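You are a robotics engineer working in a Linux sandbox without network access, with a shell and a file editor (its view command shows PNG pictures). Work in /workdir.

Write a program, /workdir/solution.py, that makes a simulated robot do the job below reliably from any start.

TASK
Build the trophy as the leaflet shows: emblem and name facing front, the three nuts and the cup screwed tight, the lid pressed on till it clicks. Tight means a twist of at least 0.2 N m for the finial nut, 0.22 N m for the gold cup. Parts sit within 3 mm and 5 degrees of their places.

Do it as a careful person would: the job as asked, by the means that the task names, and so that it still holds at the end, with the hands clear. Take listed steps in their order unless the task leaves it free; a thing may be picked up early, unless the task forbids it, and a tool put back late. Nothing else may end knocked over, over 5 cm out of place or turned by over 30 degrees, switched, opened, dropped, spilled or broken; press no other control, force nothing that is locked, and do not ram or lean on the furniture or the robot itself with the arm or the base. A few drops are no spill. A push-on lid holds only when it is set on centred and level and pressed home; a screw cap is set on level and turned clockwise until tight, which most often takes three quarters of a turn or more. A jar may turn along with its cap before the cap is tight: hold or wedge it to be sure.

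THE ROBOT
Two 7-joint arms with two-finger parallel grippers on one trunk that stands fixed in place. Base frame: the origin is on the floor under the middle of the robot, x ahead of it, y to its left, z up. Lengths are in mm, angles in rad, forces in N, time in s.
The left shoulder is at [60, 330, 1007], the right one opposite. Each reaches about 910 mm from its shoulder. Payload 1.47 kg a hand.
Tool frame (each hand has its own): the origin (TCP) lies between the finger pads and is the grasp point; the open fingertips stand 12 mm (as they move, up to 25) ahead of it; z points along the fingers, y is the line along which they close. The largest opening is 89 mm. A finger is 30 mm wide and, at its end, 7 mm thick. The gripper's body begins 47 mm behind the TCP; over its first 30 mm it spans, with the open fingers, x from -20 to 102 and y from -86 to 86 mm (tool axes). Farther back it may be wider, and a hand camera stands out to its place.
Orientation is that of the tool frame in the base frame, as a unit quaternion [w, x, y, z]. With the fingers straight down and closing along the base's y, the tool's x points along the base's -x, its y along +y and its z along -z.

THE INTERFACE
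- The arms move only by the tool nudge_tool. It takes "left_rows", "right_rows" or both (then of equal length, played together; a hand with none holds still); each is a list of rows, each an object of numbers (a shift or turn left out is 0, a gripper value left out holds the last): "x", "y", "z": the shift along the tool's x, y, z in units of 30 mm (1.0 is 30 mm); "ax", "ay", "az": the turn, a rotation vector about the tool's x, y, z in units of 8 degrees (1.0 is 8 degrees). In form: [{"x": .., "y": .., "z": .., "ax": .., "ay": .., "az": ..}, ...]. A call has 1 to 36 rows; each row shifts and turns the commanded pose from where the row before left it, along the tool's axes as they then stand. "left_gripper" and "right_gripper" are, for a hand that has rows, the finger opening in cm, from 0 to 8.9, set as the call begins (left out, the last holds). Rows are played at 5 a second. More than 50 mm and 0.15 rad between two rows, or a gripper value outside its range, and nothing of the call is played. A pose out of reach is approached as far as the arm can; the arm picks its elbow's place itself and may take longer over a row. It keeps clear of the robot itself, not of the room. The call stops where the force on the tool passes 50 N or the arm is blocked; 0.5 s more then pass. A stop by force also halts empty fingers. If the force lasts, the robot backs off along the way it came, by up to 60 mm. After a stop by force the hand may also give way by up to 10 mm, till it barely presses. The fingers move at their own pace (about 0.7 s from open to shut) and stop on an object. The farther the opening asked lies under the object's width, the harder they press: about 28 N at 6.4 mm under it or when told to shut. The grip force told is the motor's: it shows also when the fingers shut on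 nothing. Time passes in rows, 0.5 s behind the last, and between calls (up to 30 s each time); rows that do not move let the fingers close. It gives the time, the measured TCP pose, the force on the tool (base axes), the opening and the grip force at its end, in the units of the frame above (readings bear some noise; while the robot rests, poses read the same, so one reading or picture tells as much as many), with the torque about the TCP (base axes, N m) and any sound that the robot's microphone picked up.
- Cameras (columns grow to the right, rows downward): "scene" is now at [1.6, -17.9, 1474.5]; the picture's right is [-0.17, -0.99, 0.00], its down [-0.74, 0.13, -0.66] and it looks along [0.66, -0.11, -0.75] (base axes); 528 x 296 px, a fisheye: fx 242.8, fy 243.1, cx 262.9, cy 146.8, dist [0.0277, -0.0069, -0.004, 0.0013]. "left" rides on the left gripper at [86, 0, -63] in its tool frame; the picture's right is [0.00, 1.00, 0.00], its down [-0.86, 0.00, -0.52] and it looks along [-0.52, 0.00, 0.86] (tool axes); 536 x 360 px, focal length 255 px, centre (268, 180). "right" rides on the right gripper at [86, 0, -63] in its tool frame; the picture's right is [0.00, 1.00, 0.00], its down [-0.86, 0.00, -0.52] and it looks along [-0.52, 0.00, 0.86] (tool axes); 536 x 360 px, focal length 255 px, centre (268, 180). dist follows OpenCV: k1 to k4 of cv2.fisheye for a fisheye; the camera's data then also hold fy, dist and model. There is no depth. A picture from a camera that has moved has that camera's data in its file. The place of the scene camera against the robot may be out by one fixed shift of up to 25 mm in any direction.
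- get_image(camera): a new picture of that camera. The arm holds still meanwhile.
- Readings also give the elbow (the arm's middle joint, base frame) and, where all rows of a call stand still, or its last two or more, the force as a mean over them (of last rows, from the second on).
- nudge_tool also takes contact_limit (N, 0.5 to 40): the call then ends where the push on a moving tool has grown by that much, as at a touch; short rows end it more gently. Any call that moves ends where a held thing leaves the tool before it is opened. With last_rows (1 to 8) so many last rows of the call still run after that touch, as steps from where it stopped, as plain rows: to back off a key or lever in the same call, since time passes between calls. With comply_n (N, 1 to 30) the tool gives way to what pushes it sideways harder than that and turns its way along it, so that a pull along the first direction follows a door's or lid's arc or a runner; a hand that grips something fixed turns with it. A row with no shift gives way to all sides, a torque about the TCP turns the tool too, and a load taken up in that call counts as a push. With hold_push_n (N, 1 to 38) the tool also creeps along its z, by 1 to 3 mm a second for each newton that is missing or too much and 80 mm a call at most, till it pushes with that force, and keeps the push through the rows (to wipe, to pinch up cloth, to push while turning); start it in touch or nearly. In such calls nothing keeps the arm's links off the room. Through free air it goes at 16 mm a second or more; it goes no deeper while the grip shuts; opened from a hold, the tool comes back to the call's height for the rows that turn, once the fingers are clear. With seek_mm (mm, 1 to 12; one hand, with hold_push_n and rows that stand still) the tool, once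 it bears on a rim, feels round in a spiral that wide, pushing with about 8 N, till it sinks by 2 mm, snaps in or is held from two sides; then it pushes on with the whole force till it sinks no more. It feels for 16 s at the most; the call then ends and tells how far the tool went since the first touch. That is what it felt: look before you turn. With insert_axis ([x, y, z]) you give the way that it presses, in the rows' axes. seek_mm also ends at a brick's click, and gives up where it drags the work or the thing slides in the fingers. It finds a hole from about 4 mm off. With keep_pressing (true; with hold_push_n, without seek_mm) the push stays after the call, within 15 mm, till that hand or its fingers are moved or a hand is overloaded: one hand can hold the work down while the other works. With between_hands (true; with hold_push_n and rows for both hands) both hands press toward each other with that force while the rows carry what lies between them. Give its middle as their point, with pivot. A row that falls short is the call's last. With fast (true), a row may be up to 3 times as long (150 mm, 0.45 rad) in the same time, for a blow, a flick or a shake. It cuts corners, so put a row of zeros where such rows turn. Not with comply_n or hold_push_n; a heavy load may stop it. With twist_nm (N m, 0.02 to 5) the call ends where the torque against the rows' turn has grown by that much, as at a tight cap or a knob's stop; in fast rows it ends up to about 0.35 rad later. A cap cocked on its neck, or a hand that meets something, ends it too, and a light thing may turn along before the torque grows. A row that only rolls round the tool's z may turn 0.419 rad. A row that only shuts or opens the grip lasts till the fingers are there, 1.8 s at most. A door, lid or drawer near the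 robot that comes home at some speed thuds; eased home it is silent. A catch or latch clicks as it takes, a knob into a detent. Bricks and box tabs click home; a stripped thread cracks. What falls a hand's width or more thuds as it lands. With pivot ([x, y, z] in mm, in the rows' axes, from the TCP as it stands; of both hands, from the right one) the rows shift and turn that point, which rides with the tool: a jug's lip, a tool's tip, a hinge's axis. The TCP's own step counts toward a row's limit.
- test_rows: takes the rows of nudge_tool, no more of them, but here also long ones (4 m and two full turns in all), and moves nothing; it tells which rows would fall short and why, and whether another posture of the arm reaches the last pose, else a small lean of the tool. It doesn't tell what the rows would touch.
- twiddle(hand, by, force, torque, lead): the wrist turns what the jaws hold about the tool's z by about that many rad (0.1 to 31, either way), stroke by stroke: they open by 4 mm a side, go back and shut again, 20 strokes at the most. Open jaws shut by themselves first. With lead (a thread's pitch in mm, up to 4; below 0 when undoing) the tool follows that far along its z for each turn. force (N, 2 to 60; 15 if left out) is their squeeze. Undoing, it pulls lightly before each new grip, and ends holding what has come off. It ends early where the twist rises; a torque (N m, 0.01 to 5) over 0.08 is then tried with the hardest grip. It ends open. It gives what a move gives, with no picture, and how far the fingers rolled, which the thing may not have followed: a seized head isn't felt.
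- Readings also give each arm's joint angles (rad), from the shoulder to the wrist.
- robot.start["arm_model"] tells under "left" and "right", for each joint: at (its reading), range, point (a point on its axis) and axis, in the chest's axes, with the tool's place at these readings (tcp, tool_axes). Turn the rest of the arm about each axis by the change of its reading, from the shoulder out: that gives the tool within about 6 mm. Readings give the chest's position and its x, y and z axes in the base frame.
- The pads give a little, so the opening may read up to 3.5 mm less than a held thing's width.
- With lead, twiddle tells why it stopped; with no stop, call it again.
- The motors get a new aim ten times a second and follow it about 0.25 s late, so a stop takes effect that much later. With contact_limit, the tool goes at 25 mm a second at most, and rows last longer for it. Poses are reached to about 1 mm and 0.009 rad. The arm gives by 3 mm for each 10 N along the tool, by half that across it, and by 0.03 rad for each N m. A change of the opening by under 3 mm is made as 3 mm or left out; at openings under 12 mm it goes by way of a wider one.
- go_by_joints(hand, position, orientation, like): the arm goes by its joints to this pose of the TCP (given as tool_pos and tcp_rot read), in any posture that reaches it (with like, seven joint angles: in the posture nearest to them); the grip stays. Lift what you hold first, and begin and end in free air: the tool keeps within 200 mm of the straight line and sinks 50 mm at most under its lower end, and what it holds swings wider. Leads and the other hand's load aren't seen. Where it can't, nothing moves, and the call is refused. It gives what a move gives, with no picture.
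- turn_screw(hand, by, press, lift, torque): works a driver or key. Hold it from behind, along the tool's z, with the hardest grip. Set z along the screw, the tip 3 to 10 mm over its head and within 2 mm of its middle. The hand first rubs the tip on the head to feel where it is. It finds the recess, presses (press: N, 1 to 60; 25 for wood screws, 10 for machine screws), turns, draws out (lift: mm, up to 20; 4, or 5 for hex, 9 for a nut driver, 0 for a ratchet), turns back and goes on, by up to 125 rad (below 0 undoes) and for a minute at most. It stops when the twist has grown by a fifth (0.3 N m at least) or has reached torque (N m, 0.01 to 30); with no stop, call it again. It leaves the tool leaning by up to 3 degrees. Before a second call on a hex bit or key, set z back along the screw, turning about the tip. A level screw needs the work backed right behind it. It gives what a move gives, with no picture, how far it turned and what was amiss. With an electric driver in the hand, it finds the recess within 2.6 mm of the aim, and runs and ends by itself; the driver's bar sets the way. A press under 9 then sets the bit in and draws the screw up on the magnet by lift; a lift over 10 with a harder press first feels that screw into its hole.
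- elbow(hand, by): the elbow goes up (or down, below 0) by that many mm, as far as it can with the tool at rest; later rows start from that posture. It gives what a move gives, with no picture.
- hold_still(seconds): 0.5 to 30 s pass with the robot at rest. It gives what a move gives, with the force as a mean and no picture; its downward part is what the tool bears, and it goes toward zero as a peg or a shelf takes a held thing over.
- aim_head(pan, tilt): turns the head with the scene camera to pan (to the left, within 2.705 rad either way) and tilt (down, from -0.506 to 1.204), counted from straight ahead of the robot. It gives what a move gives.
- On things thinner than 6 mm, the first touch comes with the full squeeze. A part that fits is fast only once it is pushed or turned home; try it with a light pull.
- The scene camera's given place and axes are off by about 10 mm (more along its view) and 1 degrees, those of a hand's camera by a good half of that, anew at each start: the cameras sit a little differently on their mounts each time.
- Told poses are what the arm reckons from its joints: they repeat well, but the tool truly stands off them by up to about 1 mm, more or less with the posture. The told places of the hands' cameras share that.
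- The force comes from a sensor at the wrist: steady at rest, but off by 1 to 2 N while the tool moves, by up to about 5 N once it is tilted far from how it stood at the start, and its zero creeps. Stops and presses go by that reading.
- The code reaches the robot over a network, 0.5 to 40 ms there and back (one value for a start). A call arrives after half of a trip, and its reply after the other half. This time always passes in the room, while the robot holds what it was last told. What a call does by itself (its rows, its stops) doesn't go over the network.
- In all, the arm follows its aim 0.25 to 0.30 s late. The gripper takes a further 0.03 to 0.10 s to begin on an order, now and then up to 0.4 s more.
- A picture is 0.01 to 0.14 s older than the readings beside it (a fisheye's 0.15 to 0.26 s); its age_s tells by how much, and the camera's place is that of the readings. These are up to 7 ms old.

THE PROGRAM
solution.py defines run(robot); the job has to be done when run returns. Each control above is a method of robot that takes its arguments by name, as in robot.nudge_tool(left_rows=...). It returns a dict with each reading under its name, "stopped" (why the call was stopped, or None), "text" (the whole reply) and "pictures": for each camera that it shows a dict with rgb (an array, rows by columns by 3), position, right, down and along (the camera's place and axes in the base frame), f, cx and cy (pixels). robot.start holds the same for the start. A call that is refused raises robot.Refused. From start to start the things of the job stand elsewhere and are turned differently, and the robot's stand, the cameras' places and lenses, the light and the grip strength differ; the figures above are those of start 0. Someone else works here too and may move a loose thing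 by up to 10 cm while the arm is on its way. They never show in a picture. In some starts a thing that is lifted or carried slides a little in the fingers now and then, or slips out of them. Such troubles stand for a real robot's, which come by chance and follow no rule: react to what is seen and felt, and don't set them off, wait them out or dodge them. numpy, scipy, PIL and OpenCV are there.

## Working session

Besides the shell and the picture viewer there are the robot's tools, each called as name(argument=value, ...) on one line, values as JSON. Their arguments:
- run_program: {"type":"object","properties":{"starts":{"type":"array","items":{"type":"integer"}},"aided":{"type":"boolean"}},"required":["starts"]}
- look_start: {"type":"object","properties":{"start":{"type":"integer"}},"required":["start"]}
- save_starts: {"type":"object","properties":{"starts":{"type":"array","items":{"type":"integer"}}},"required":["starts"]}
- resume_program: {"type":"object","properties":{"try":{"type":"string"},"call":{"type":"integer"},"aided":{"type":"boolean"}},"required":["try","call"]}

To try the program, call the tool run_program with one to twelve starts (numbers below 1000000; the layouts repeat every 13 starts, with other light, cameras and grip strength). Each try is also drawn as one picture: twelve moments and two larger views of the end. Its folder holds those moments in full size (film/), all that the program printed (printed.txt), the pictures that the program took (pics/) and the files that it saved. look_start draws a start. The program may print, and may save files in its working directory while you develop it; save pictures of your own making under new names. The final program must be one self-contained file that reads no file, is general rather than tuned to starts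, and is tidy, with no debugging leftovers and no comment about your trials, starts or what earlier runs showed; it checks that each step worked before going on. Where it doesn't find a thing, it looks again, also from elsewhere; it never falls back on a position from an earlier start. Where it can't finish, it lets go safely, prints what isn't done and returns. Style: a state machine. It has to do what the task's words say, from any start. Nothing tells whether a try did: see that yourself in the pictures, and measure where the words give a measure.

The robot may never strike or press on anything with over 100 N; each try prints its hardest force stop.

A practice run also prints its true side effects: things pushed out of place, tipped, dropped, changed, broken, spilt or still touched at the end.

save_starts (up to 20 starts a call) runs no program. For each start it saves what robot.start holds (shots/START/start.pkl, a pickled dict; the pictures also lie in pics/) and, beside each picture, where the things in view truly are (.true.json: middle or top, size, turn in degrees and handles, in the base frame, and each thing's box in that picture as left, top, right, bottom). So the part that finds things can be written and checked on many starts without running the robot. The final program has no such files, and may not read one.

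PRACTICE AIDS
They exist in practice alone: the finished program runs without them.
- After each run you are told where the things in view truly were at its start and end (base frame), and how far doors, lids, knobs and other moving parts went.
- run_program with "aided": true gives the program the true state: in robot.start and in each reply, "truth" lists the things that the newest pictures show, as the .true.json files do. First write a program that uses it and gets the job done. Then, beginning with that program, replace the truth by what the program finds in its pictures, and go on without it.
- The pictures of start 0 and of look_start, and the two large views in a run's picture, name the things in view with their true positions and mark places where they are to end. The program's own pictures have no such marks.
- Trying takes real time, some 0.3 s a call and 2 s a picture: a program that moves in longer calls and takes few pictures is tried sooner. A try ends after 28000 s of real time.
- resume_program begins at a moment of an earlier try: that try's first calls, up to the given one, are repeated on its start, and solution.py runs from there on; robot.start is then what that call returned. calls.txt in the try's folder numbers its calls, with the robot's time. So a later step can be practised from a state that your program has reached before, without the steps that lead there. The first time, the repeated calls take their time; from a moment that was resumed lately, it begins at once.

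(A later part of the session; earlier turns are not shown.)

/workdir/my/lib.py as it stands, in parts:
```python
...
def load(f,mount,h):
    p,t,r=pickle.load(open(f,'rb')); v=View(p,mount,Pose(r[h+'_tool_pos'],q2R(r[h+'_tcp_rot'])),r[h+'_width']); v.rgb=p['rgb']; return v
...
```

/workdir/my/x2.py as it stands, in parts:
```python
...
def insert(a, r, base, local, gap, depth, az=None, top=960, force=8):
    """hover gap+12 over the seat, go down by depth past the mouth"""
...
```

View /workdir/my/v.png

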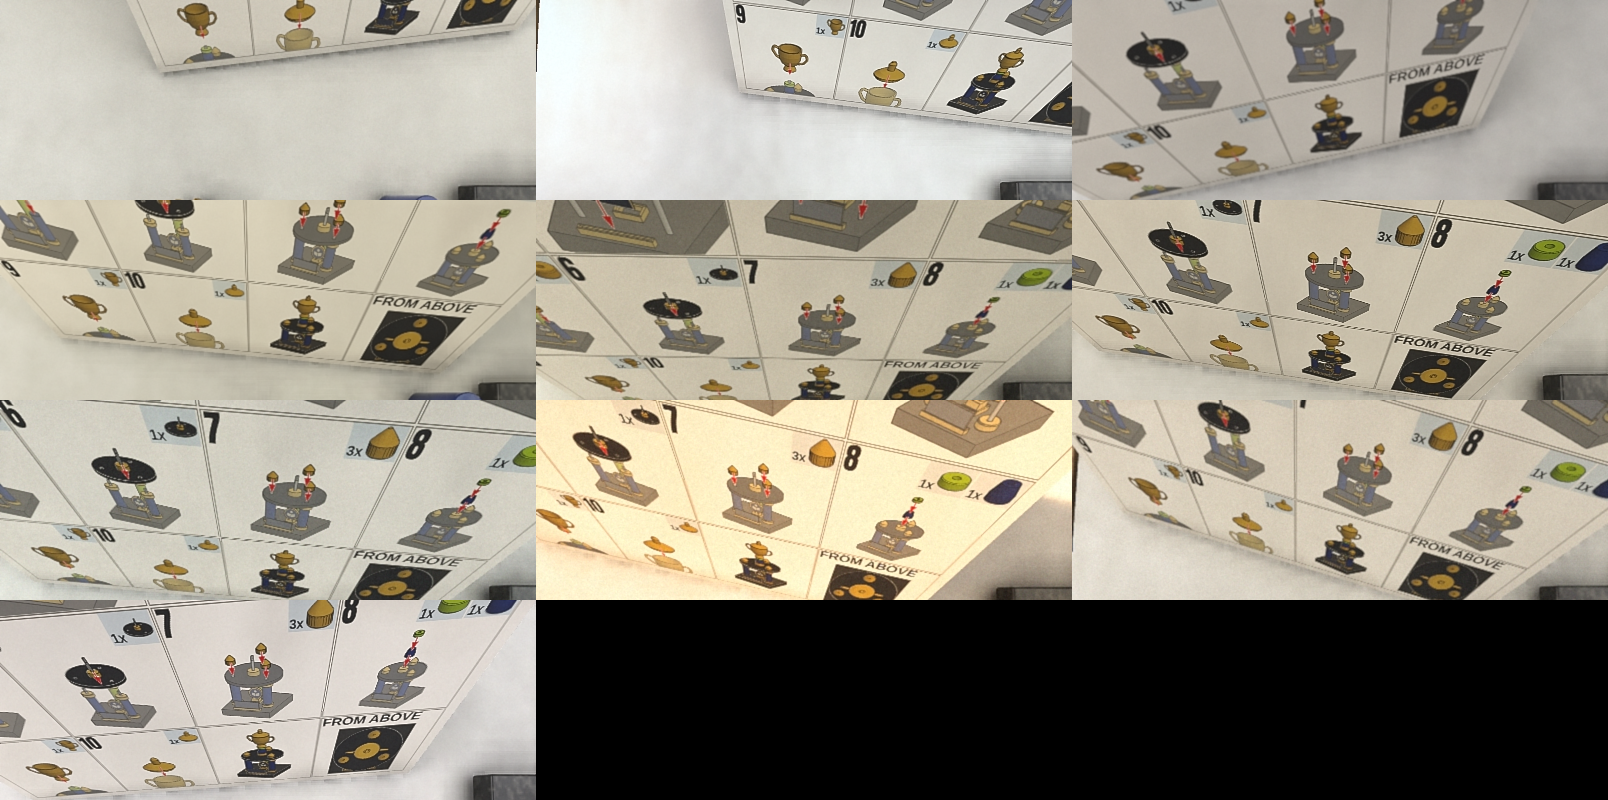

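```bash
cd /workdir && cat > my/cr.py <<'E'
import pickle,glob,cv2,numpy as np,re
def crop(run,n,c,half=45,out=230):
    p,t,r=pickle.load(open(glob.glob(f'/workdir/runs/{run}/p{n:04d}_*')[0],'rb'))
    d=np.array(c)-p['position']; u=p['cx']+p['f']*(d@p['right'])/(d@p['along']); v=p['cy']+p['f']*(d@p['down'])/(d@p['along'])
    h=int(half*p['f']/(d@p['along']))
    if not(0<u<536 and 0<v<360): return None
    im=np.ascontiguousarray(cv2.resize(cv2.getRectSubPix(p['rgb'],(2*h,2*h),(u,v)),(out,out),interpolation=cv2.INTER_CUBIC)[...,::-1]); cv2.putText(im,str(n),(3,14),0,0.45,(0,0,255),1); return im
def sheet(ims,cols):
    ims=[i for i in ims if i is not None]
    while len(ims)%cols: ims.append(ims[0]*0)
    cv2.imwrite('/workdir/my/v.png',np.vstack([np.hstack(ims[i:i+cols]) for i in range(0,len(ims),cols)]))
def pics(run,a,b,h=''): return [n for n in sorted(int(f.split('/p')[-1][:4]) for f in glob.glob(f'/workdir/runs/{run}/p[0-9]*{h}*.pkl')) if a<=n<=b]
E
cd my; python3 - <<'E'
from cr import *
ims=[crop('024_start36',1254,(602,-254,753),24)]
ims+=[i for i in (crop('024_start29',n,(602,-166,751),24) for n in pics('024_start29',49,75,'right')) if i is not None][:4]
ims+=[crop('024_start29',185,(627,407,760),55)]+[i for i in (crop('024_start29',n,(627,407,760),60) for n in pics('024_start29',155,183,'left')) if i is not None][:4]
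sheet(ims,5)
p,t,r=pickle.load(open('/workdir/runs/024_start29/p0185_left.pkl','rb')); print(t[0])
E
```

```text
{'name': 'gold ring', 'centre': [686.0, 220.0, 746.0], 'size': [36.0, 34.0, 12.0], 'yaw': -32.0, 'tilt': 0, 'foot_top_z': [740.0, 752.0]}
```

View /workdir/my/v.png

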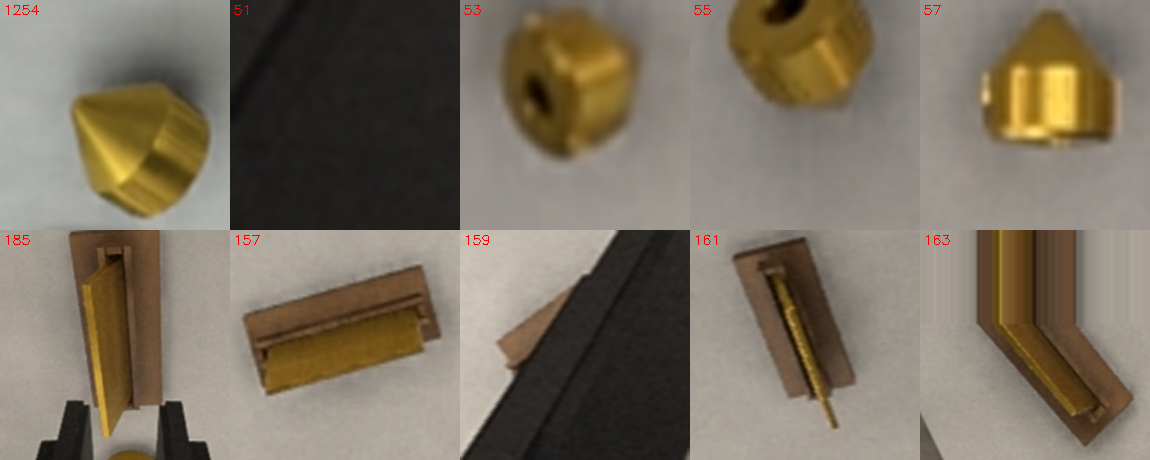

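```bash
cd /workdir/my; python3 - <<'E'
from cr import *
def best(run,c,n,sign,half,a=0,b=400,k=2):
    R=[]
    for i in pics(run,a,b):
        p,t,r=pickle.load(open(glob.glob(f'/workdir/runs/{run}/p{i:04d}_*')[0],'rb')); d=p['position']-np.array(c); D=np.linalg.norm(d)
        im=crop(run,i,c,half,190) if -d@p['along']>0.6*D else None
        if im is not None: R.append((sign*(d@n)/D**2,im))
    return [im for s,im in sorted(R,key=lambda x:-x[0])[:k]]
def nrm(y): return np.array([np.cos(np.radians(y+90)),np.sin(np.radians(y+90)),0])
ims=[]
for run,m,my,p,py in (('024_start26',(800,346,775),-120,(665,365,765),-94),('024_start30',(746,365,775),-71,(652,353,765),-89),('024_start32',(736,372,775),-99,(650,392,765),-70)):
    ims+=best(run,m,nrm(my),-1,32,b=60)+best(run,m,nrm(my),1,32,b=60,k=1)+best(run,p,nrm(py),-1,48,b=60)+best(run,p,nrm(py),1,48,b=60,k=1)
sheet(ims,6)
E
```

```text
(no output)
```

View /workdir/my/v.png

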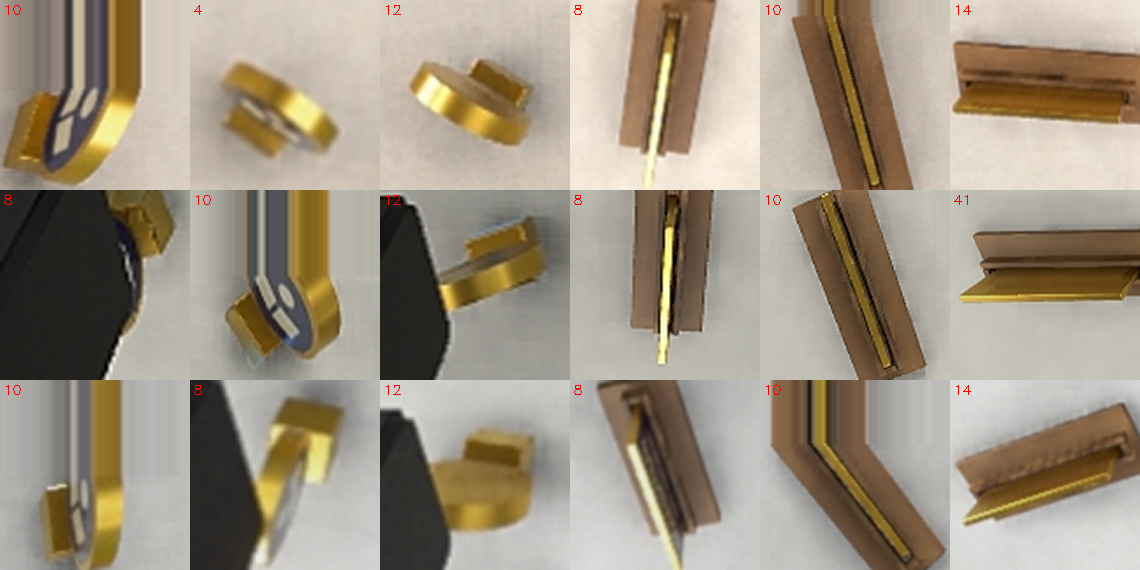

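```bash
cd /workdir; ls runs/024_start26/film | tr '\n' ' '; python3 - <<'E'
import cv2,glob,numpy as np
f=sorted(glob.glob('runs/024_start26/film/*'))
a=cv2.imread([x for x in f if 'end' in x or 'scene' in x][-1] if any('end' in x or 'scene' in x for x in f) else f[-1]); print(a.shape)
l=[cv2.imread(x) for x in f]; print([i.shape for i in l][-3:])
s=cv2.imread('start0/pics/000_left.png'); print(s.shape)
import sys; sys.path.insert(0,'my'); from cr import *
ims=[]
for run in ('024_start26','024_start28','024_start30','024_start32','024_start36','023_start14','023_start25'):
    R=[]
    for i in pics(run,100,420):
        p,t,r=pickle.load(open(glob.glob(f'/workdir/runs/{run}/p{i:04d}_*')[0],'rb')); c=np.array([559,-55,790]); d=p['position']-c; D=np.linalg.norm(d)
        if -d@p['along']>0.6*D and d[0]<0:
            im=crop(run,i,c,50,230)
            if im is not None: R.append((d[0]/D**2,im))
    ims+=[im for s,im in sorted(R,key=lambda x:x[0])[:1]]
print(len(ims))
b=l[-2] if l[-2].shape[1]>l[-1].shape[1] else l[-1]; h,w=b.shape[:2]
ims.append(cv2.resize(b[int(h*.40):int(h*.58),int(w*.45):int(w*.45)+int(h*.18)],(230,230),interpolation=cv2.INTER_CUBIC))
sheet(ims,4)
E
```

```text
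00_0s.png 01_46s.png 02_93s.png 03_135s.png 04_194s.png 05_267s.png 06_335s.png 07_471s.png 08_648s.png 09_874s.png 10_969s.png 11_1079s.png (400, 640, 3)
[(400, 640, 3), (400, 640, 3), (400, 640, 3)]
(360, 536, 3)
0
```

View /workdir/my/v.png

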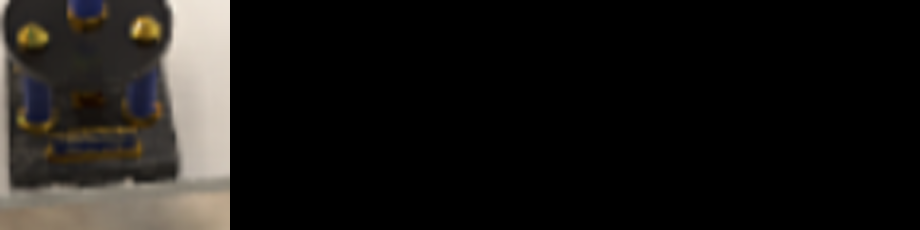

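```bash
cd /workdir; ls; ls src my runs; wc -l src/*.py; cat my/build.sh
```

```text
my
pics
runs
shots
solution.py
src
start0
my:
build.sh
cal0.pkl
calib0.py
cals.pkl
cr.py
dev.py
dims.pkl
dims.py
dims2.py
dims3.py
dims4.py
fake.py
fing.py
fing2.py
geo.py
h1.py
half.py
lib.py
lib0.py
meas.py
pv.py
scenes.png
seg.py
show.py
src_v1
src_v2
stock0.pkl
stock1.pkl
stock11.pkl
stock2.pkl
stock3.pkl
stock4.pkl
stock5.pkl
stock6.pkl
stock8.pkl
stock9.pkl
t1.py
t2.py
t3.py
t4.py
t5.py
t6.py
t7.py
t8.py
t9.py
v.png
v2.png
vs.py
vt.py
x1.py
x2.py
x3.py
x4.py
x5.py
x6.py
x7.py
x8.py
x9.py

runs:
002_start1
003_start0
004_start0
005_start0
006_start0
007_start0
008_start0
009_start0
010_start0
010_start1
010_start11
010_start2
010_start3
010_start4
010_start5
010_start6
010_start8
010_start9
011_start0
012_start0
013_start0
014_start0
015_start0
016_start0
017_start0
018_start0
019_start0
020_start0
021_start0
022_start0
023_start14
023_start17
023_start18
023_start20
023_start23
023_start25
024_start26
024_start28
024_start29
024_start30
024_start32
024_start36

src:
a_geom.py
b_parts.py
c_vision.py
d_arm.py
e_plan.py
f_job.py
   92 src/a_geom.py
   87 src/b_parts.py
  372 src/c_vision.py
  203 src/d_arm.py
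  288 src/e_plan.py
  452 src/f_job.py
 1494 total
#!/bin/sh
cd /workdir; cat src/a_geom.py src/b_parts.py src/c_vision.py src/d_arm.py src/e_plan.py src/f_job.py "$@" > solution.py; python3 -c "import ast;ast.parse(open('/workdir/solution.py').read())"
```

```bash
cd /workdir; cat src/a_geom.py src/b_parts.py
```

```text
import functools
import itertools
import math

import cv2
import numpy as np
from scipy import ndimage
from scipy.optimize import least_squares
from scipy.spatial import ConvexHull, cKDTree
from scipy.spatial.transform import Rotation

X, Y, Z = np.eye(3)


# ---------------------------------------------------------------- geometry

def turn(axis, degrees):
    return Rotation.from_rotvec(np.radians(degrees) * np.asarray(axis, float)).as_matrix()


def rotvec(R):
    return Rotation.from_matrix(R).as_rotvec()


def wrap(degrees, period=360):
    return (degrees + period / 2) % period - period / 2


def bearing(v):
    return math.degrees(math.atan2(v[1], v[0]))


def flat(v):
    return math.hypot(v[0], v[1])


class Pose:
    """A rigid frame: origin p (mm) and axes R. Calling it maps local points outward."""

    def __init__(self, p=(0, 0, 0), R=np.eye(3)):
        self.p, self.R = np.array(p, float), np.array(R, float)

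    def __call__(self, points):
        return np.asarray(points, float) @ self.R.T + self.p

    def __matmul__(self, other):
        return Pose(self(other.p), self.R @ other.R)

    @property
    def inverse(self):
        return Pose(-self.p @ self.R, self.R.T)

    @property
    def yaw(self):
        return bearing(self.R[:, 0])

    @property
    def lean(self):
        return math.degrees(math.acos(np.clip(self.R[2, 2], -1, 1)))

    def shifted(self, by):
        return Pose(self.p + by, self.R)

    def twisted(self, shift, spin, about):
        """Moved by a shift and a rotation vector about a point."""
        Q = Rotation.from_rotvec(spin).as_matrix()
        return Pose(about + Q @ (self.p - about) + shift, Q @ self.R)


def upright(p, yaw=0):
    return Pose(p, turn(Z, yaw))


def lathe(*profile, at=(0, 0, 0), sides=40):
    """Points of a solid of revolution, from (radius, height) pairs."""
    a = np.linspace(0, 2 * np.pi, sides, endpoint=False)
    return np.vstack([np.c_[r * np.cos(a), r * np.sin(a), np.full(sides, float(z))] for r, z in profile]) + at


def box(xs, ys, zs):
    return np.array(list(itertools.product(xs, ys, zs)), float)


def skin(points, spacing=4):
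    """Points spread over the surface of the points' convex hull."""
    spread = [points]
    for corners in points[ConvexHull(points).simplices]:
        n = math.ceil(np.linalg.norm(corners - np.roll(corners, 1, 0), axis=1).max() / spacing)
        i, j = np.triu_indices(n + 1)
        spread.append(np.c_[i, j - i, n - j] @ corners / n)
    spread = np.vstack(spread)
    return spread[np.unique(np.round(spread / spacing), axis=0, return_index=True)[1]]


# ---------------------------------------------------------------- the parts

class Shape:
    """A kind of thing: convex solids and flat holes, each with its tint.

    Its origin is the middle of its underside; x points to the rear of the trophy.
    The first `marks` solids make the blob of colour by which it is found.
    `period` is the turn (degrees) after which it looks the same, 0 if it is round.
    `part` is the trophy's part within it, where it is not that part itself.
    """

    def __init__(self, name, solids, holes=(), period=0, marks=None, part=None):
        self.name, self.solids, self.holes, self.period = name, list(solids), list(holes), period
        self.part = part or Thing(self, Pose())
        self.marks = [points for _, points in self.solids[:marks]]
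        self.tint = self.solids[0][0]
        self.points = np.vstack([points for _, points in self.solids])
        self.height = self.points[:, 2].max()
        self.radius = np.hypot(*self.points[:, :2].T).max()

    def skin(self):
        return np.vstack([skin(points) for _, points in self.solids])


class Thing:
    """A shape at a place."""

    def __init__(self, shape, pose):
        self.shape, self.pose = shape, pose

    @property
    def middle(self):
        return self.pose(Z * self.shape.height / 2)

    @property
    def skin(self):
        return self.pose(self.shape.skin)

    @property
    def solids(self):
        return [self.pose(points) for _, points in self.shape.solids]

    @property
    def part(self):
        return Thing(self.shape.part.shape, self.pose @ self.shape.part.pose)


def tube(name, tint, *profile):
    height = profile[-1][1]
    return Shape(name, [(tint, lathe(*profile))], [('dark', lathe((4.7, height))), ('dark', lathe((4.7, 0)))])


SLAB_TOP, ROD_TOP, SLOT_X = 29, 141, -74.3
RODS = [turn(Z, a) @ (58 * X) for a in (0, -120, 120)]  # rear, right, left

BASE = Shape('base', [('gold', box((-16.5, 16.5), (-16.5, 16.5), (SLAB_TOP, 36.5))),
                      ('gold', box((SLOT_X - 7.8, SLOT_X + 7.8), (-45.7, 45.7), (SLAB_TOP, 36.5))),
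                      ('dark', box((-88, 82), (-80.6, 80.6), (3, SLAB_TOP)))]
             + [(None, lathe((4, SLAB_TOP), (4, ROD_TOP), at=rod, sides=12)) for rod in RODS], period=360, marks=1)
DECK = Shape('deck', [('gold', lathe((17.4, 9.5), (17.4, 24.5))), ('dark', lathe((79.6, 0), (79.6, 9.5), sides=72)),
                      (None, lathe((4, 24.5), (4, 68), sides=12))],
             [('dark', lathe((5.3, 9.5), at=rod)) for rod in RODS], period=120, marks=1)
RING = tube('ring', 'gold', (17.9, 0), (17.9, 11.7))
BLUE_COLUMN = tube('blue column', 'blue', (13.5, 0), (13.5, 69.8))
GREEN_COLUMN = tube('green column', 'green', (13.5, 0), (13.5, 69.8))
STEM = tube('stem', 'blue', (15.4, 0), (15.4, 5), (11.6, 25.8))
COLLAR = tube('collar', 'green', (15.2, 0), (15.2, 9.7))
NUT = Shape('nut', [('gold', lathe((13.1, 0), (13.1, 12.2), (2, 26)))])
LID = Shape('lid', [('gold', lathe((30.2, 4.8), (30.2, 8), (10, 18))), ('gold', lathe((7.3, 18), (7.3, 32), (4, 37))),
                    ('gold', lathe((26, 0), (26, 4.8)))])
HANDLE = (25, 25), (40, 31), (52, 47), (52, 54), (47, 62.5), (30, 60)
CUP = Shape('cup', [('gold', lathe((14, 15), (26, 32), (29, 44), (30.5, 66))), ('gold', lathe((16, 0), (11, 15)))]
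            + [('gold', np.array([(x, s * r, z) for x in (-2.5, 2.5) for r, z in HANDLE])) for s in (1, -1)], period=180)
MEDALLION = Shape('medallion', [('gold', lathe((21, -4.5), (21, 4.5))[:, [2, 0, 1]] + 35.7 * Z),
                                ('gold', box((-11, 11), (-11, 11), (0, 15)))], period=180)
PLATE = Shape('name plate', [('gold', box((-2, 2), (-40, 40), (0, 34)))], period=180)
HOLDER = Shape('plate holder', [('gold', box((-19, 19), (-51, 51), (0, 6))), ('gold', box((-7, 7), (-45, 45), (6, 15)))],
               period=180)
FULL_HOLDER = Shape('name plate in its holder', HOLDER.solids + [('gold', PLATE.points + 6 * Z)], period=180,
                    part=Thing(PLATE, Pose(6 * Z)))

KIT = {BASE: 1, FULL_HOLDER: 1, MEDALLION: 1, RING: 6, GREEN_COLUMN: 1, BLUE_COLUMN: 2, DECK: 1, NUT: 3,
       STEM: 1, COLLAR: 1, CUP: 1, LID: 1}
LANDMARKS = RING, GREEN_COLUMN, BLUE_COLUMN, NUT, STEM, COLLAR, LID
```

```bash
cd /workdir; cat src/c_vision.py
```

```text
# ---------------------------------------------------------------- vision

def fingertip(opening):
    """How far the fingertips stand ahead of the TCP: they swing on a parallel linkage."""
    return math.sqrt(55 ** 2 - (opening / 2 - 9) ** 2) - 30


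class Mount:
    """The correction to a hand camera's told place, in the camera's own axes."""

    def __init__(self):
        self.pose, self.known = Pose(), False


class View:
    """A hand camera's picture, with the channels in which the parts' edges show."""

    def __init__(self, picture, mount, tool, opening):
        u, _, vt = np.linalg.svd(np.c_[picture['right'], picture['down'], picture['along']])
        self.told, self.mount = Pose(picture['position'], u @ vt), mount
        self.f, self.centre = picture['f'], np.array([picture['cx'], picture['cy']]) - 0.5
        self.tool, self.opening = tool, opening

        rgb = picture['rgb'].astype(np.float32)
        high, low = rgb.max(2), rgb.min(2)
        table = (high - low < 0.25 * high) & (high < 250) & (high > 0.6 * np.percentile(high, 80))
        white = np.median(rgb[table], 0) if table.sum() > 500 else np.full(3, 200, np.float32)
        rgb = cv2.GaussianBlur(rgb * (200 / white), (0, 0), 0.6)
        r, g, b = rgb.transpose(2, 0, 1)
        light = rgb.max(2)
        yellow = (r + g) / 2 - b
        warmth = yellow / (light + 20)
        green = g - b > 1.08 * (r - b)
        self.masks = {'gold': (warmth > 0.2) & ~green, 'green': (warmth > 0.2) & green,
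                      'blue': warmth < -0.14, 'dark': (light < 155) & (abs(warmth) < 0.2)}
        chroma = yellow / np.sqrt(200 * (light + 20))
        self.channels = {'gold': chroma, 'green': chroma, 'blue': -chroma, 'dark': -light / 200}
        self.size = light.shape

    @property
    def camera(self):
        return self.told @ self.mount.pose

    def project(self, points):
        local = self.camera.inverse(points)
        return self.centre + self.f * local[..., :2] / np.maximum(local[..., 2:], 5)

    def on_level(self, pixel, z):
        """Where a pixel's ray meets the height z."""
        camera = self.camera
        ray = camera.R @ np.append((np.asarray(pixel) - self.centre) / self.f, 1)
        return camera.p + ray * (z - camera.p[2]) / min(ray[2], -0.05)

    def draw(self, solids):
        """The pixels that these convex point sets cover."""
        image = np.zeros(self.size, np.uint8)
        for points in solids:
            hull = cv2.convexHull(np.round(self.project(points) * 16).astype(np.int32))
            cv2.fillConvexPoly(image, hull, 1, shift=4)
        return image > 0

    def fingers(self):
        """The pixels that the fingers may cover."""
        m, half, tip = (1 if self.mount.known else 8), self.opening / 2, fingertip(self.opening)
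        return self.draw(self.tool(np.vstack([box((-16 - m, 16 + m), (s * (half - m), s * (half + 8 + m)), [tip + m]),
                                              box((-16 - m, 16 + m), (s * (half - m), s * (half + 20 + m)), [-45])]))
                         for s in (1, -1))

    def hidden(self, covers=(), margin=1):
        """The pixels that the fingers or these solids may cover."""
        return cv2.dilate((self.fingers() | self.draw(covers)).view(np.uint8), np.ones((2 * margin + 1,) * 2)) > 0

    def fingertips(self):
        """The two fingers' ends as a thing, to be held against the picture."""
        half = self.opening / 2
        solids = [(tint, box((-x, x), (s * (half + y0), s * (half + y1)), zs)) for s in (1, -1)
                  for tint, x, y0, y1, zs in (('dark', 14, 0, 2, (1.1, 30)), ('dark', 16.1, 2, 7, (1.8, 30)),
                                              (None, 16, 2, 13, (15, 60)), (None, 16, -1, 13, (27, 60)))]
        return Thing(Shape('fingertips', solids), self.tool @ Pose(fingertip(self.opening) * Z, turn(X, 180)))

    def sample(self, image, pixels):
        return ndimage.map_coordinates(image, [pixels[..., 1], pixels[..., 0]], order=1, mode='nearest')

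    def contains(self, pixels, margin=3):
        return ((pixels > margin) & (pixels < np.array(self.size[::-1]) - 1 - margin)).all(-1)


class Edges:
    """A thing's outline in one view, each point matched to the nearest edge of its colour."""

    SHRINK = {'gold': 0.8, 'green': 0.8, 'blue': 1.2, 'dark': 0}  # px by which blur draws an edge inward

    def __init__(self, view, thing, hidden, span):
        shape = thing.shape
        pieces = shape.solids + shape.holes
        hulls = [self.hull(view, thing.pose(points)) for _, points in pieces]
        eye = thing.pose.inverse(view.camera.p)
        found = []
        for i, (tint, points) in enumerate(pieces):
            is_hole = i >= len(shape.solids)
            if tint is None or (is_hole and (eye[2] - points[0, 2]) * (points[0, 2] - 0.1) < 0):
                continue
            local, normals = self.along(points, *hulls[i])
            pixels = view.project(thing.pose(local))
            seen = view.contains(pixels) & (view.sample(hidden, pixels) < 0.1)
            for j, (other, solid) in enumerate(shape.solids):
                covers = solid[:, 2].max() > points[:, 2].max() + 1 or (other == tint and not is_hole)
                if j != i and covers:
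                    seen &= ~self.inside(hulls[j][1], pixels, 1.5 if other != tint else 0.5)
            shrunk = pixels[seen] - normals[seen] * (0.6 if is_hole else self.SHRINK[tint])
            offsets, strength = self.search(view, view.channels[tint], shrunk, normals[seen],
                                            min(span, 4) if is_hole else span)
            found.append((local[seen], normals[seen], pixels[seen] + offsets[:, None] * normals[seen],
                          offsets, strength, np.full(seen.sum(), is_hole)))
        self.local, self.normals, self.pixels, self.offsets, self.strength, self.of_hole = map(np.concatenate, zip(*found))
        self.weights = np.clip((self.strength - 0.015) / 0.03, 0, 1)

    @staticmethod
    def hull(view, points):
        pixels = view.project(points)
        order = cv2.convexHull(pixels.astype(np.float32), returnPoints=False, clockwise=False)[:, 0]
        return order, pixels[order]

    @staticmethod
    def along(points, order, corners):
        """Evenly spaced points on a hull, with their outward normals in the picture."""
        sides = np.roll(corners, -1, 0) - corners
        lengths = np.linalg.norm(sides, axis=1) + 1e-9
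        ends = np.cumsum(lengths)
        at = np.linspace(0, ends[-1], int(np.clip(ends[-1] / 2, 12, 160)), endpoint=False)
        k = np.searchsorted(ends, at, side='right')
        share = (1 - (ends[k] - at) / lengths[k])[:, None]
        local = points[order[k]] * (1 - share) + points[np.roll(order, -1)[k]] * share
        return local, sides[k][:, ::-1] * (1, -1) / lengths[k, None]

    @staticmethod
    def inside(corners, pixels, margin):
        sides = np.roll(corners, -1, 0) - corners
        normals = sides[:, ::-1] * (1, -1) / (np.linalg.norm(sides, axis=1)[:, None] + 1e-9)
        return (pixels @ normals.T - (corners * normals).sum(1)).max(1) < margin

    @staticmethod
    def search(view, channel, pixels, normals, span):
        """The steepest fall of the channel along each normal, to a fraction of a pixel."""
        steps = np.arange(-span - 1.5, span + 1.6, 0.5)
        profile = view.sample(channel, pixels[:, None] + normals[:, None] * steps[:, None])
        fall = ndimage.gaussian_filter1d((profile[:, :-2] - profile[:, 2:]), 1, axis=1)
        a, b, c, steps = fall[:, :-2], fall[:, 1:-1], fall[:, 2:], steps[2:-2]
        peaks = b * ((b >= a) & (b >= c))
        best = np.arange(len(pixels)), (peaks / (1 + (steps / (1.5 * span)) ** 2)).argmax(1)
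        fraction = np.clip((a - c)[best] / np.minimum((a - 2 * b + c)[best], -1e-6), -1, 1)
        return steps[best[1]] + 0.25 * fraction, peaks[best]

    def response(self):
        """How much edge lies near the outline."""
        return (np.minimum(self.strength, 0.12) * np.where(self.of_hole, 3, 1)).sum()

    def agreement(self):
        """The share of the visible outline that lies on an edge, and how many points are visible."""
        outer = ~self.of_hole
        return ((abs(self.offsets) < 1.3) & (self.weights > 0.3) & outer).sum() / max(outer.sum(), 1), outer.sum()


def freedom(x=0, y=0, z=0, rx=0, ry=0, rz=0, axes=np.eye(3)):
    """The motions that a fit may give a thing, each scaled by its likely size (mm, degrees)."""
    sizes = np.array([x, y, z, *np.radians([rx, ry, rz])])
    return (np.kron(np.eye(2), axes) * sizes)[:, sizes > 0]


def jacobian(view, points, normals, about):
    """Misfit of outline points across their edges, and its change with a twist about a point."""
    camera = view.camera
    q = camera.inverse(points)
    slope = np.c_[normals, -(normals * q[:, :2]).sum(1) / q[:, 2]] * (view.f / q[:, 2:]) @ camera.R.T
    return np.c_[slope, np.cross(points - about, slope)]


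def fit(views, things, freedoms, spans=(6, 3, 2, 2), covers=(), mount=None):
    """Moves the things (and a camera's mount, if given) till their outlines lie on the views' edges.

    Returns, for each thing, the share of its outline that matches and the number of points seen.
    """
    hidden = [view.hidden(covers).astype(np.float32) for view in views]
    starts = np.cumsum([0] + [f.shape[1] for f in freedoms])
    count = starts[-1] + (6 if mount else 0)
    mount_sizes = np.array([4, 4, 4, 0.012, 0.012, 0.012])
    moved = np.zeros(count)
    for span in (*spans, None):
        matches = [(view, i, thing, Edges(view, thing, mask, span or 2)) for view, mask in zip(views, hidden)
                   for i, thing in enumerate(things) if view.contains(view.project(thing.middle), -60)]
        if span is None:
            break
        if mount:
            matches += [(view, None, tips, Edges(view, tips, 0 * hidden[0], 1.5 * span))
                        for view, tips in ((view, view.fingertips()) for view in views)]
        for _ in range(3):
            H, g = np.eye(count), moved.copy()
            for view, i, thing, edges in matches:
                points = thing.pose(edges.local)
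                misfit = ((view.project(points) - edges.pixels) * edges.normals).sum(1)
                J = np.zeros((len(misfit), count))
                if i is not None:
                    J[:, starts[i]:starts[i + 1]] = jacobian(view, points, edges.normals, thing.middle) @ freedoms[i]
                if mount:
                    J[:, -6:] = (-jacobian(view, points, edges.normals, view.camera.p)
                                 @ np.kron(np.eye(2), view.camera.R) * mount_sizes)
                w = edges.weights / (1 + (misfit / (0.3 * span)) ** 2)
                H += J.T @ (J * w[:, None])
                g += J.T @ (w * misfit)
            step = -np.linalg.solve(H, g)
            moved += step
            for i, thing in enumerate(things):
                twist = freedoms[i] @ step[starts[i]:starts[i + 1]]
                thing.pose = thing.pose.twisted(twist[:3], twist[3:], thing.middle)
            if mount:
                twist = step[-6:] * mount_sizes
                mount.pose = mount.pose @ Pose().twisted(twist[:3], twist[3:], np.zeros(3))
    tally = np.zeros((len(things), 2))
    for _, i, _, edges in matches:
        share, seen = edges.agreement()
        tally[i] += share * seen, seen
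    return [(float(good / max(seen, 1)), int(seen)) for good, seen in tally]


def on_table(shape):
    return freedom(x=5, y=5, rz=8 if shape.period else 0)


class Blob:
    """A patch of one tint in a view, to which shapes can be held."""

    def __init__(self, view, pixels, blind):
        self.view, self.pixels, self.blind = view, pixels, blind
        self.area, self.centre = self.measure(pixels)

    @staticmethod
    def measure(pixels):
        m = cv2.moments(pixels.view(np.uint8), True)
        return m['m00'], np.array([m['m10'], m['m01']]) / max(m['m00'], 1)

    def overlap(self, thing):
        """Shared area over joint area, the ratio of the areas, and the centre of the thing's patch."""
        patch = self.view.draw(map(thing.pose, thing.shape.marks)) & ~self.blind
        area, centre = self.measure(patch)
        shared = np.count_nonzero(patch & self.pixels)
        return shared / (area + self.area - shared), area / self.area, centre

    def match(self, shape, table):
        """The shape, standing where it covers this blob best, and how well; None if it doesn't suit."""
        view, level = self.view, table + np.vstack(shape.marks)[:, 2].mean()
        whole = len(shape.marks) == len(shape.solids)
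        foot = view.on_level(self.centre, level) * (1, 1, 0) + table * Z
        best, thing = 0.5 if whole else 0.3, None
        for yaw in range(-90, 90, 15) if shape.period and whole else [0]:
            trial = Thing(shape, upright(foot, yaw))
            _, ratio, centre = self.overlap(trial)
            if not 0.3 < ratio < 3.3:
                break
            trial.pose.p += view.on_level(self.centre, level) - view.on_level(centre, level)
            overlap = self.overlap(trial)[0]
            if overlap > best:
                best, thing = overlap, trial
        if thing is None or coverage(view, thing, self.blind) < 0.55:
            return None
        if not whole:
            hidden = self.blind.astype(np.float32)
            fit([view], [thing], [freedom(x=5, y=5)], spans=(8, 4) if shape is DECK else (3,))
            trials = [Thing(shape, upright(thing.pose.p, yaw - shape.period / 2)) for yaw in range(0, shape.period, 5)]
            thing = max(trials, key=lambda t: Edges(view, t, hidden, 3).response())
        (share, seen), = fit([view], [thing], [on_table(shape)], spans=(7, 4, 2))
        score = (share + (self.overlap(thing)[0] if whole else coverage(view, thing, self.blind))) / 2
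        return (score + (not whole), thing) if seen >= 20 and score > 0.7 else None


def coverage(view, thing, blind):
    """The share of the thing's visible pixels that have one of its tints."""
    tinted = np.any([view.masks[tint] for tint, _ in thing.shape.solids if tint], 0)
    patch = view.draw(thing.pose(points) for tint, points in thing.shape.solids if tint) & ~blind
    return np.count_nonzero(tinted & patch) / max(np.count_nonzero(patch), 1)


def detect(view, shapes, table, covers=()):
    """What stands on the table in this view, as (score, thing), the best reading of each blob."""
    blind, found = view.hidden(covers, 3 if covers else 0), []
    for tint in {shape.tint for shape in shapes}:
        mask = cv2.morphologyEx((view.masks[tint] & ~blind).view(np.uint8), cv2.MORPH_CLOSE, np.ones((3, 3)))
        for contour in cv2.findContours(mask, cv2.RETR_EXTERNAL, cv2.CHAIN_APPROX_SIMPLE)[0]:
            if cv2.contourArea(contour) < 90:
                continue
            blob = Blob(view, (cv2.drawContours(np.zeros_like(mask), [contour], -1, 1, -1) > 0) & ~blind, blind)
            readings = filter(None, (blob.match(shape, table) for shape in shapes if shape.tint == tint))
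            found += sorted(readings, key=lambda reading: -reading[0])[:1]
    return found


def gather(views, shapes, table, covers=()):
    """The things that the views show: (thing, {view: where that view alone puts it}), the surest first."""
    groups = []
    sightings = [(score, thing, view) for view in views for score, thing in detect(view, shapes, table, covers)]
    for _, thing, view in sorted(sightings, key=lambda sighting: -sighting[0]):
        for first, places in groups:
            if first.shape is thing.shape and view not in places and flat(first.middle - thing.middle) < 24:
                places[view] = thing.middle
                break
        else:
            groups.append((thing, {view: thing.middle}))
    return groups


def calibrate(views, table):
    """Sets a hand camera's mount so that its views agree. Returns the table's height, None if they don't."""
    mount = views[0].mount
    groups = [group for group in gather(views, KIT, table) if len(group[1]) > 1 and group[0].shape in LANDMARKS]
    if len(groups) < 3:
        return None
    sights = [(view, i, view.project(p)) for i, (_, places) in enumerate(groups) for view, p in places.items()]
    middles = np.array([thing.middle for thing, _ in groups])

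    def misfit(x):
        mount.pose = Pose().twisted(x[:3], x[3:6] / 300, np.zeros(3))
        points = middles + np.c_[x[6:].reshape(-1, 2), np.zeros(len(middles))]
        return np.concatenate([view.project(points[i]) - pixel for view, i, pixel in sights] + [x / 8])

    x = least_squares(misfit, np.zeros(6 + 2 * len(groups)), loss='soft_l1').x
    misfit(x)
    things = [Thing(thing.shape, thing.pose.shifted((*shift, 0))) for (thing, _), shift in zip(groups, x[6:].reshape(-1, 2))]
    scores = fit(views, things, [freedom(x=5, y=5, z=3)] * len(things), spans=(5, 4, 3, 2), mount=mount)
    things = [thing for thing, (share, _) in zip(things, scores) if share > 0.65]
    if len(things) < 3:
        return None
    mount.known = True
    level = np.median([thing.pose.p[2] for thing in things])
    table = level if abs(level - table) > 4 else table
    for thing in things:
        thing.pose.p[2] = table
    fit(views, things, [freedom(x=5, y=5)] * len(things), spans=(2, 2), mount=mount)
    return table


def survey(views, shapes, table, covers=()):
    """The things on which two or more views agree, the best first; none of them overlap."""
    rated = []
    for thing, places in gather(views, shapes, table, covers):
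        fit(list(places), [thing], [on_table(thing.shape)], spans=(3, 2), covers=covers)
        (share, _), = fit(views, [thing], [on_table(thing.shape)], spans=(2,), covers=covers)
        if share > 0.4 and len(places) > 1:
            rated.append((share + 0.05 * min(len(places), 4) + (thing.shape in (BASE, DECK)), thing))
    things = []
    for _, thing in sorted(rated, key=lambda pair: -pair[0]):
        if all(flat(thing.middle - other.middle) > (70 if other.shape in (BASE, DECK) else 20) for other in things):
            thing.pose = upright(thing.pose.p, wrap(thing.pose.yaw, thing.shape.period or 1))
            things.append(thing)
    return things


def shows(view, thing, covers=()):
    """Says whether the view shows the thing at its place, and sets that place right if so."""
    trial = Thing(thing.shape, thing.pose)
    (share, seen), = fit([view], [trial], [on_table(thing.shape)], covers=covers)
    there = seen > 15 and share + coverage(view, trial, view.hidden(covers)) > 1.2
    if there:
        thing.pose = trial.pose
    return there


def strays(view, zone, known):
    """Says whether the view shows something coloured in a zone of the table, other than the known solids."""
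    tinted = np.any([view.masks[tint] for tint in ('gold', 'green', 'blue')], 0)
    odd = tinted & view.draw([zone]) & ~view.hidden(known, 6)
    return np.count_nonzero(cv2.erode(odd.view(np.uint8), np.ones((4, 4)))) > 40
```

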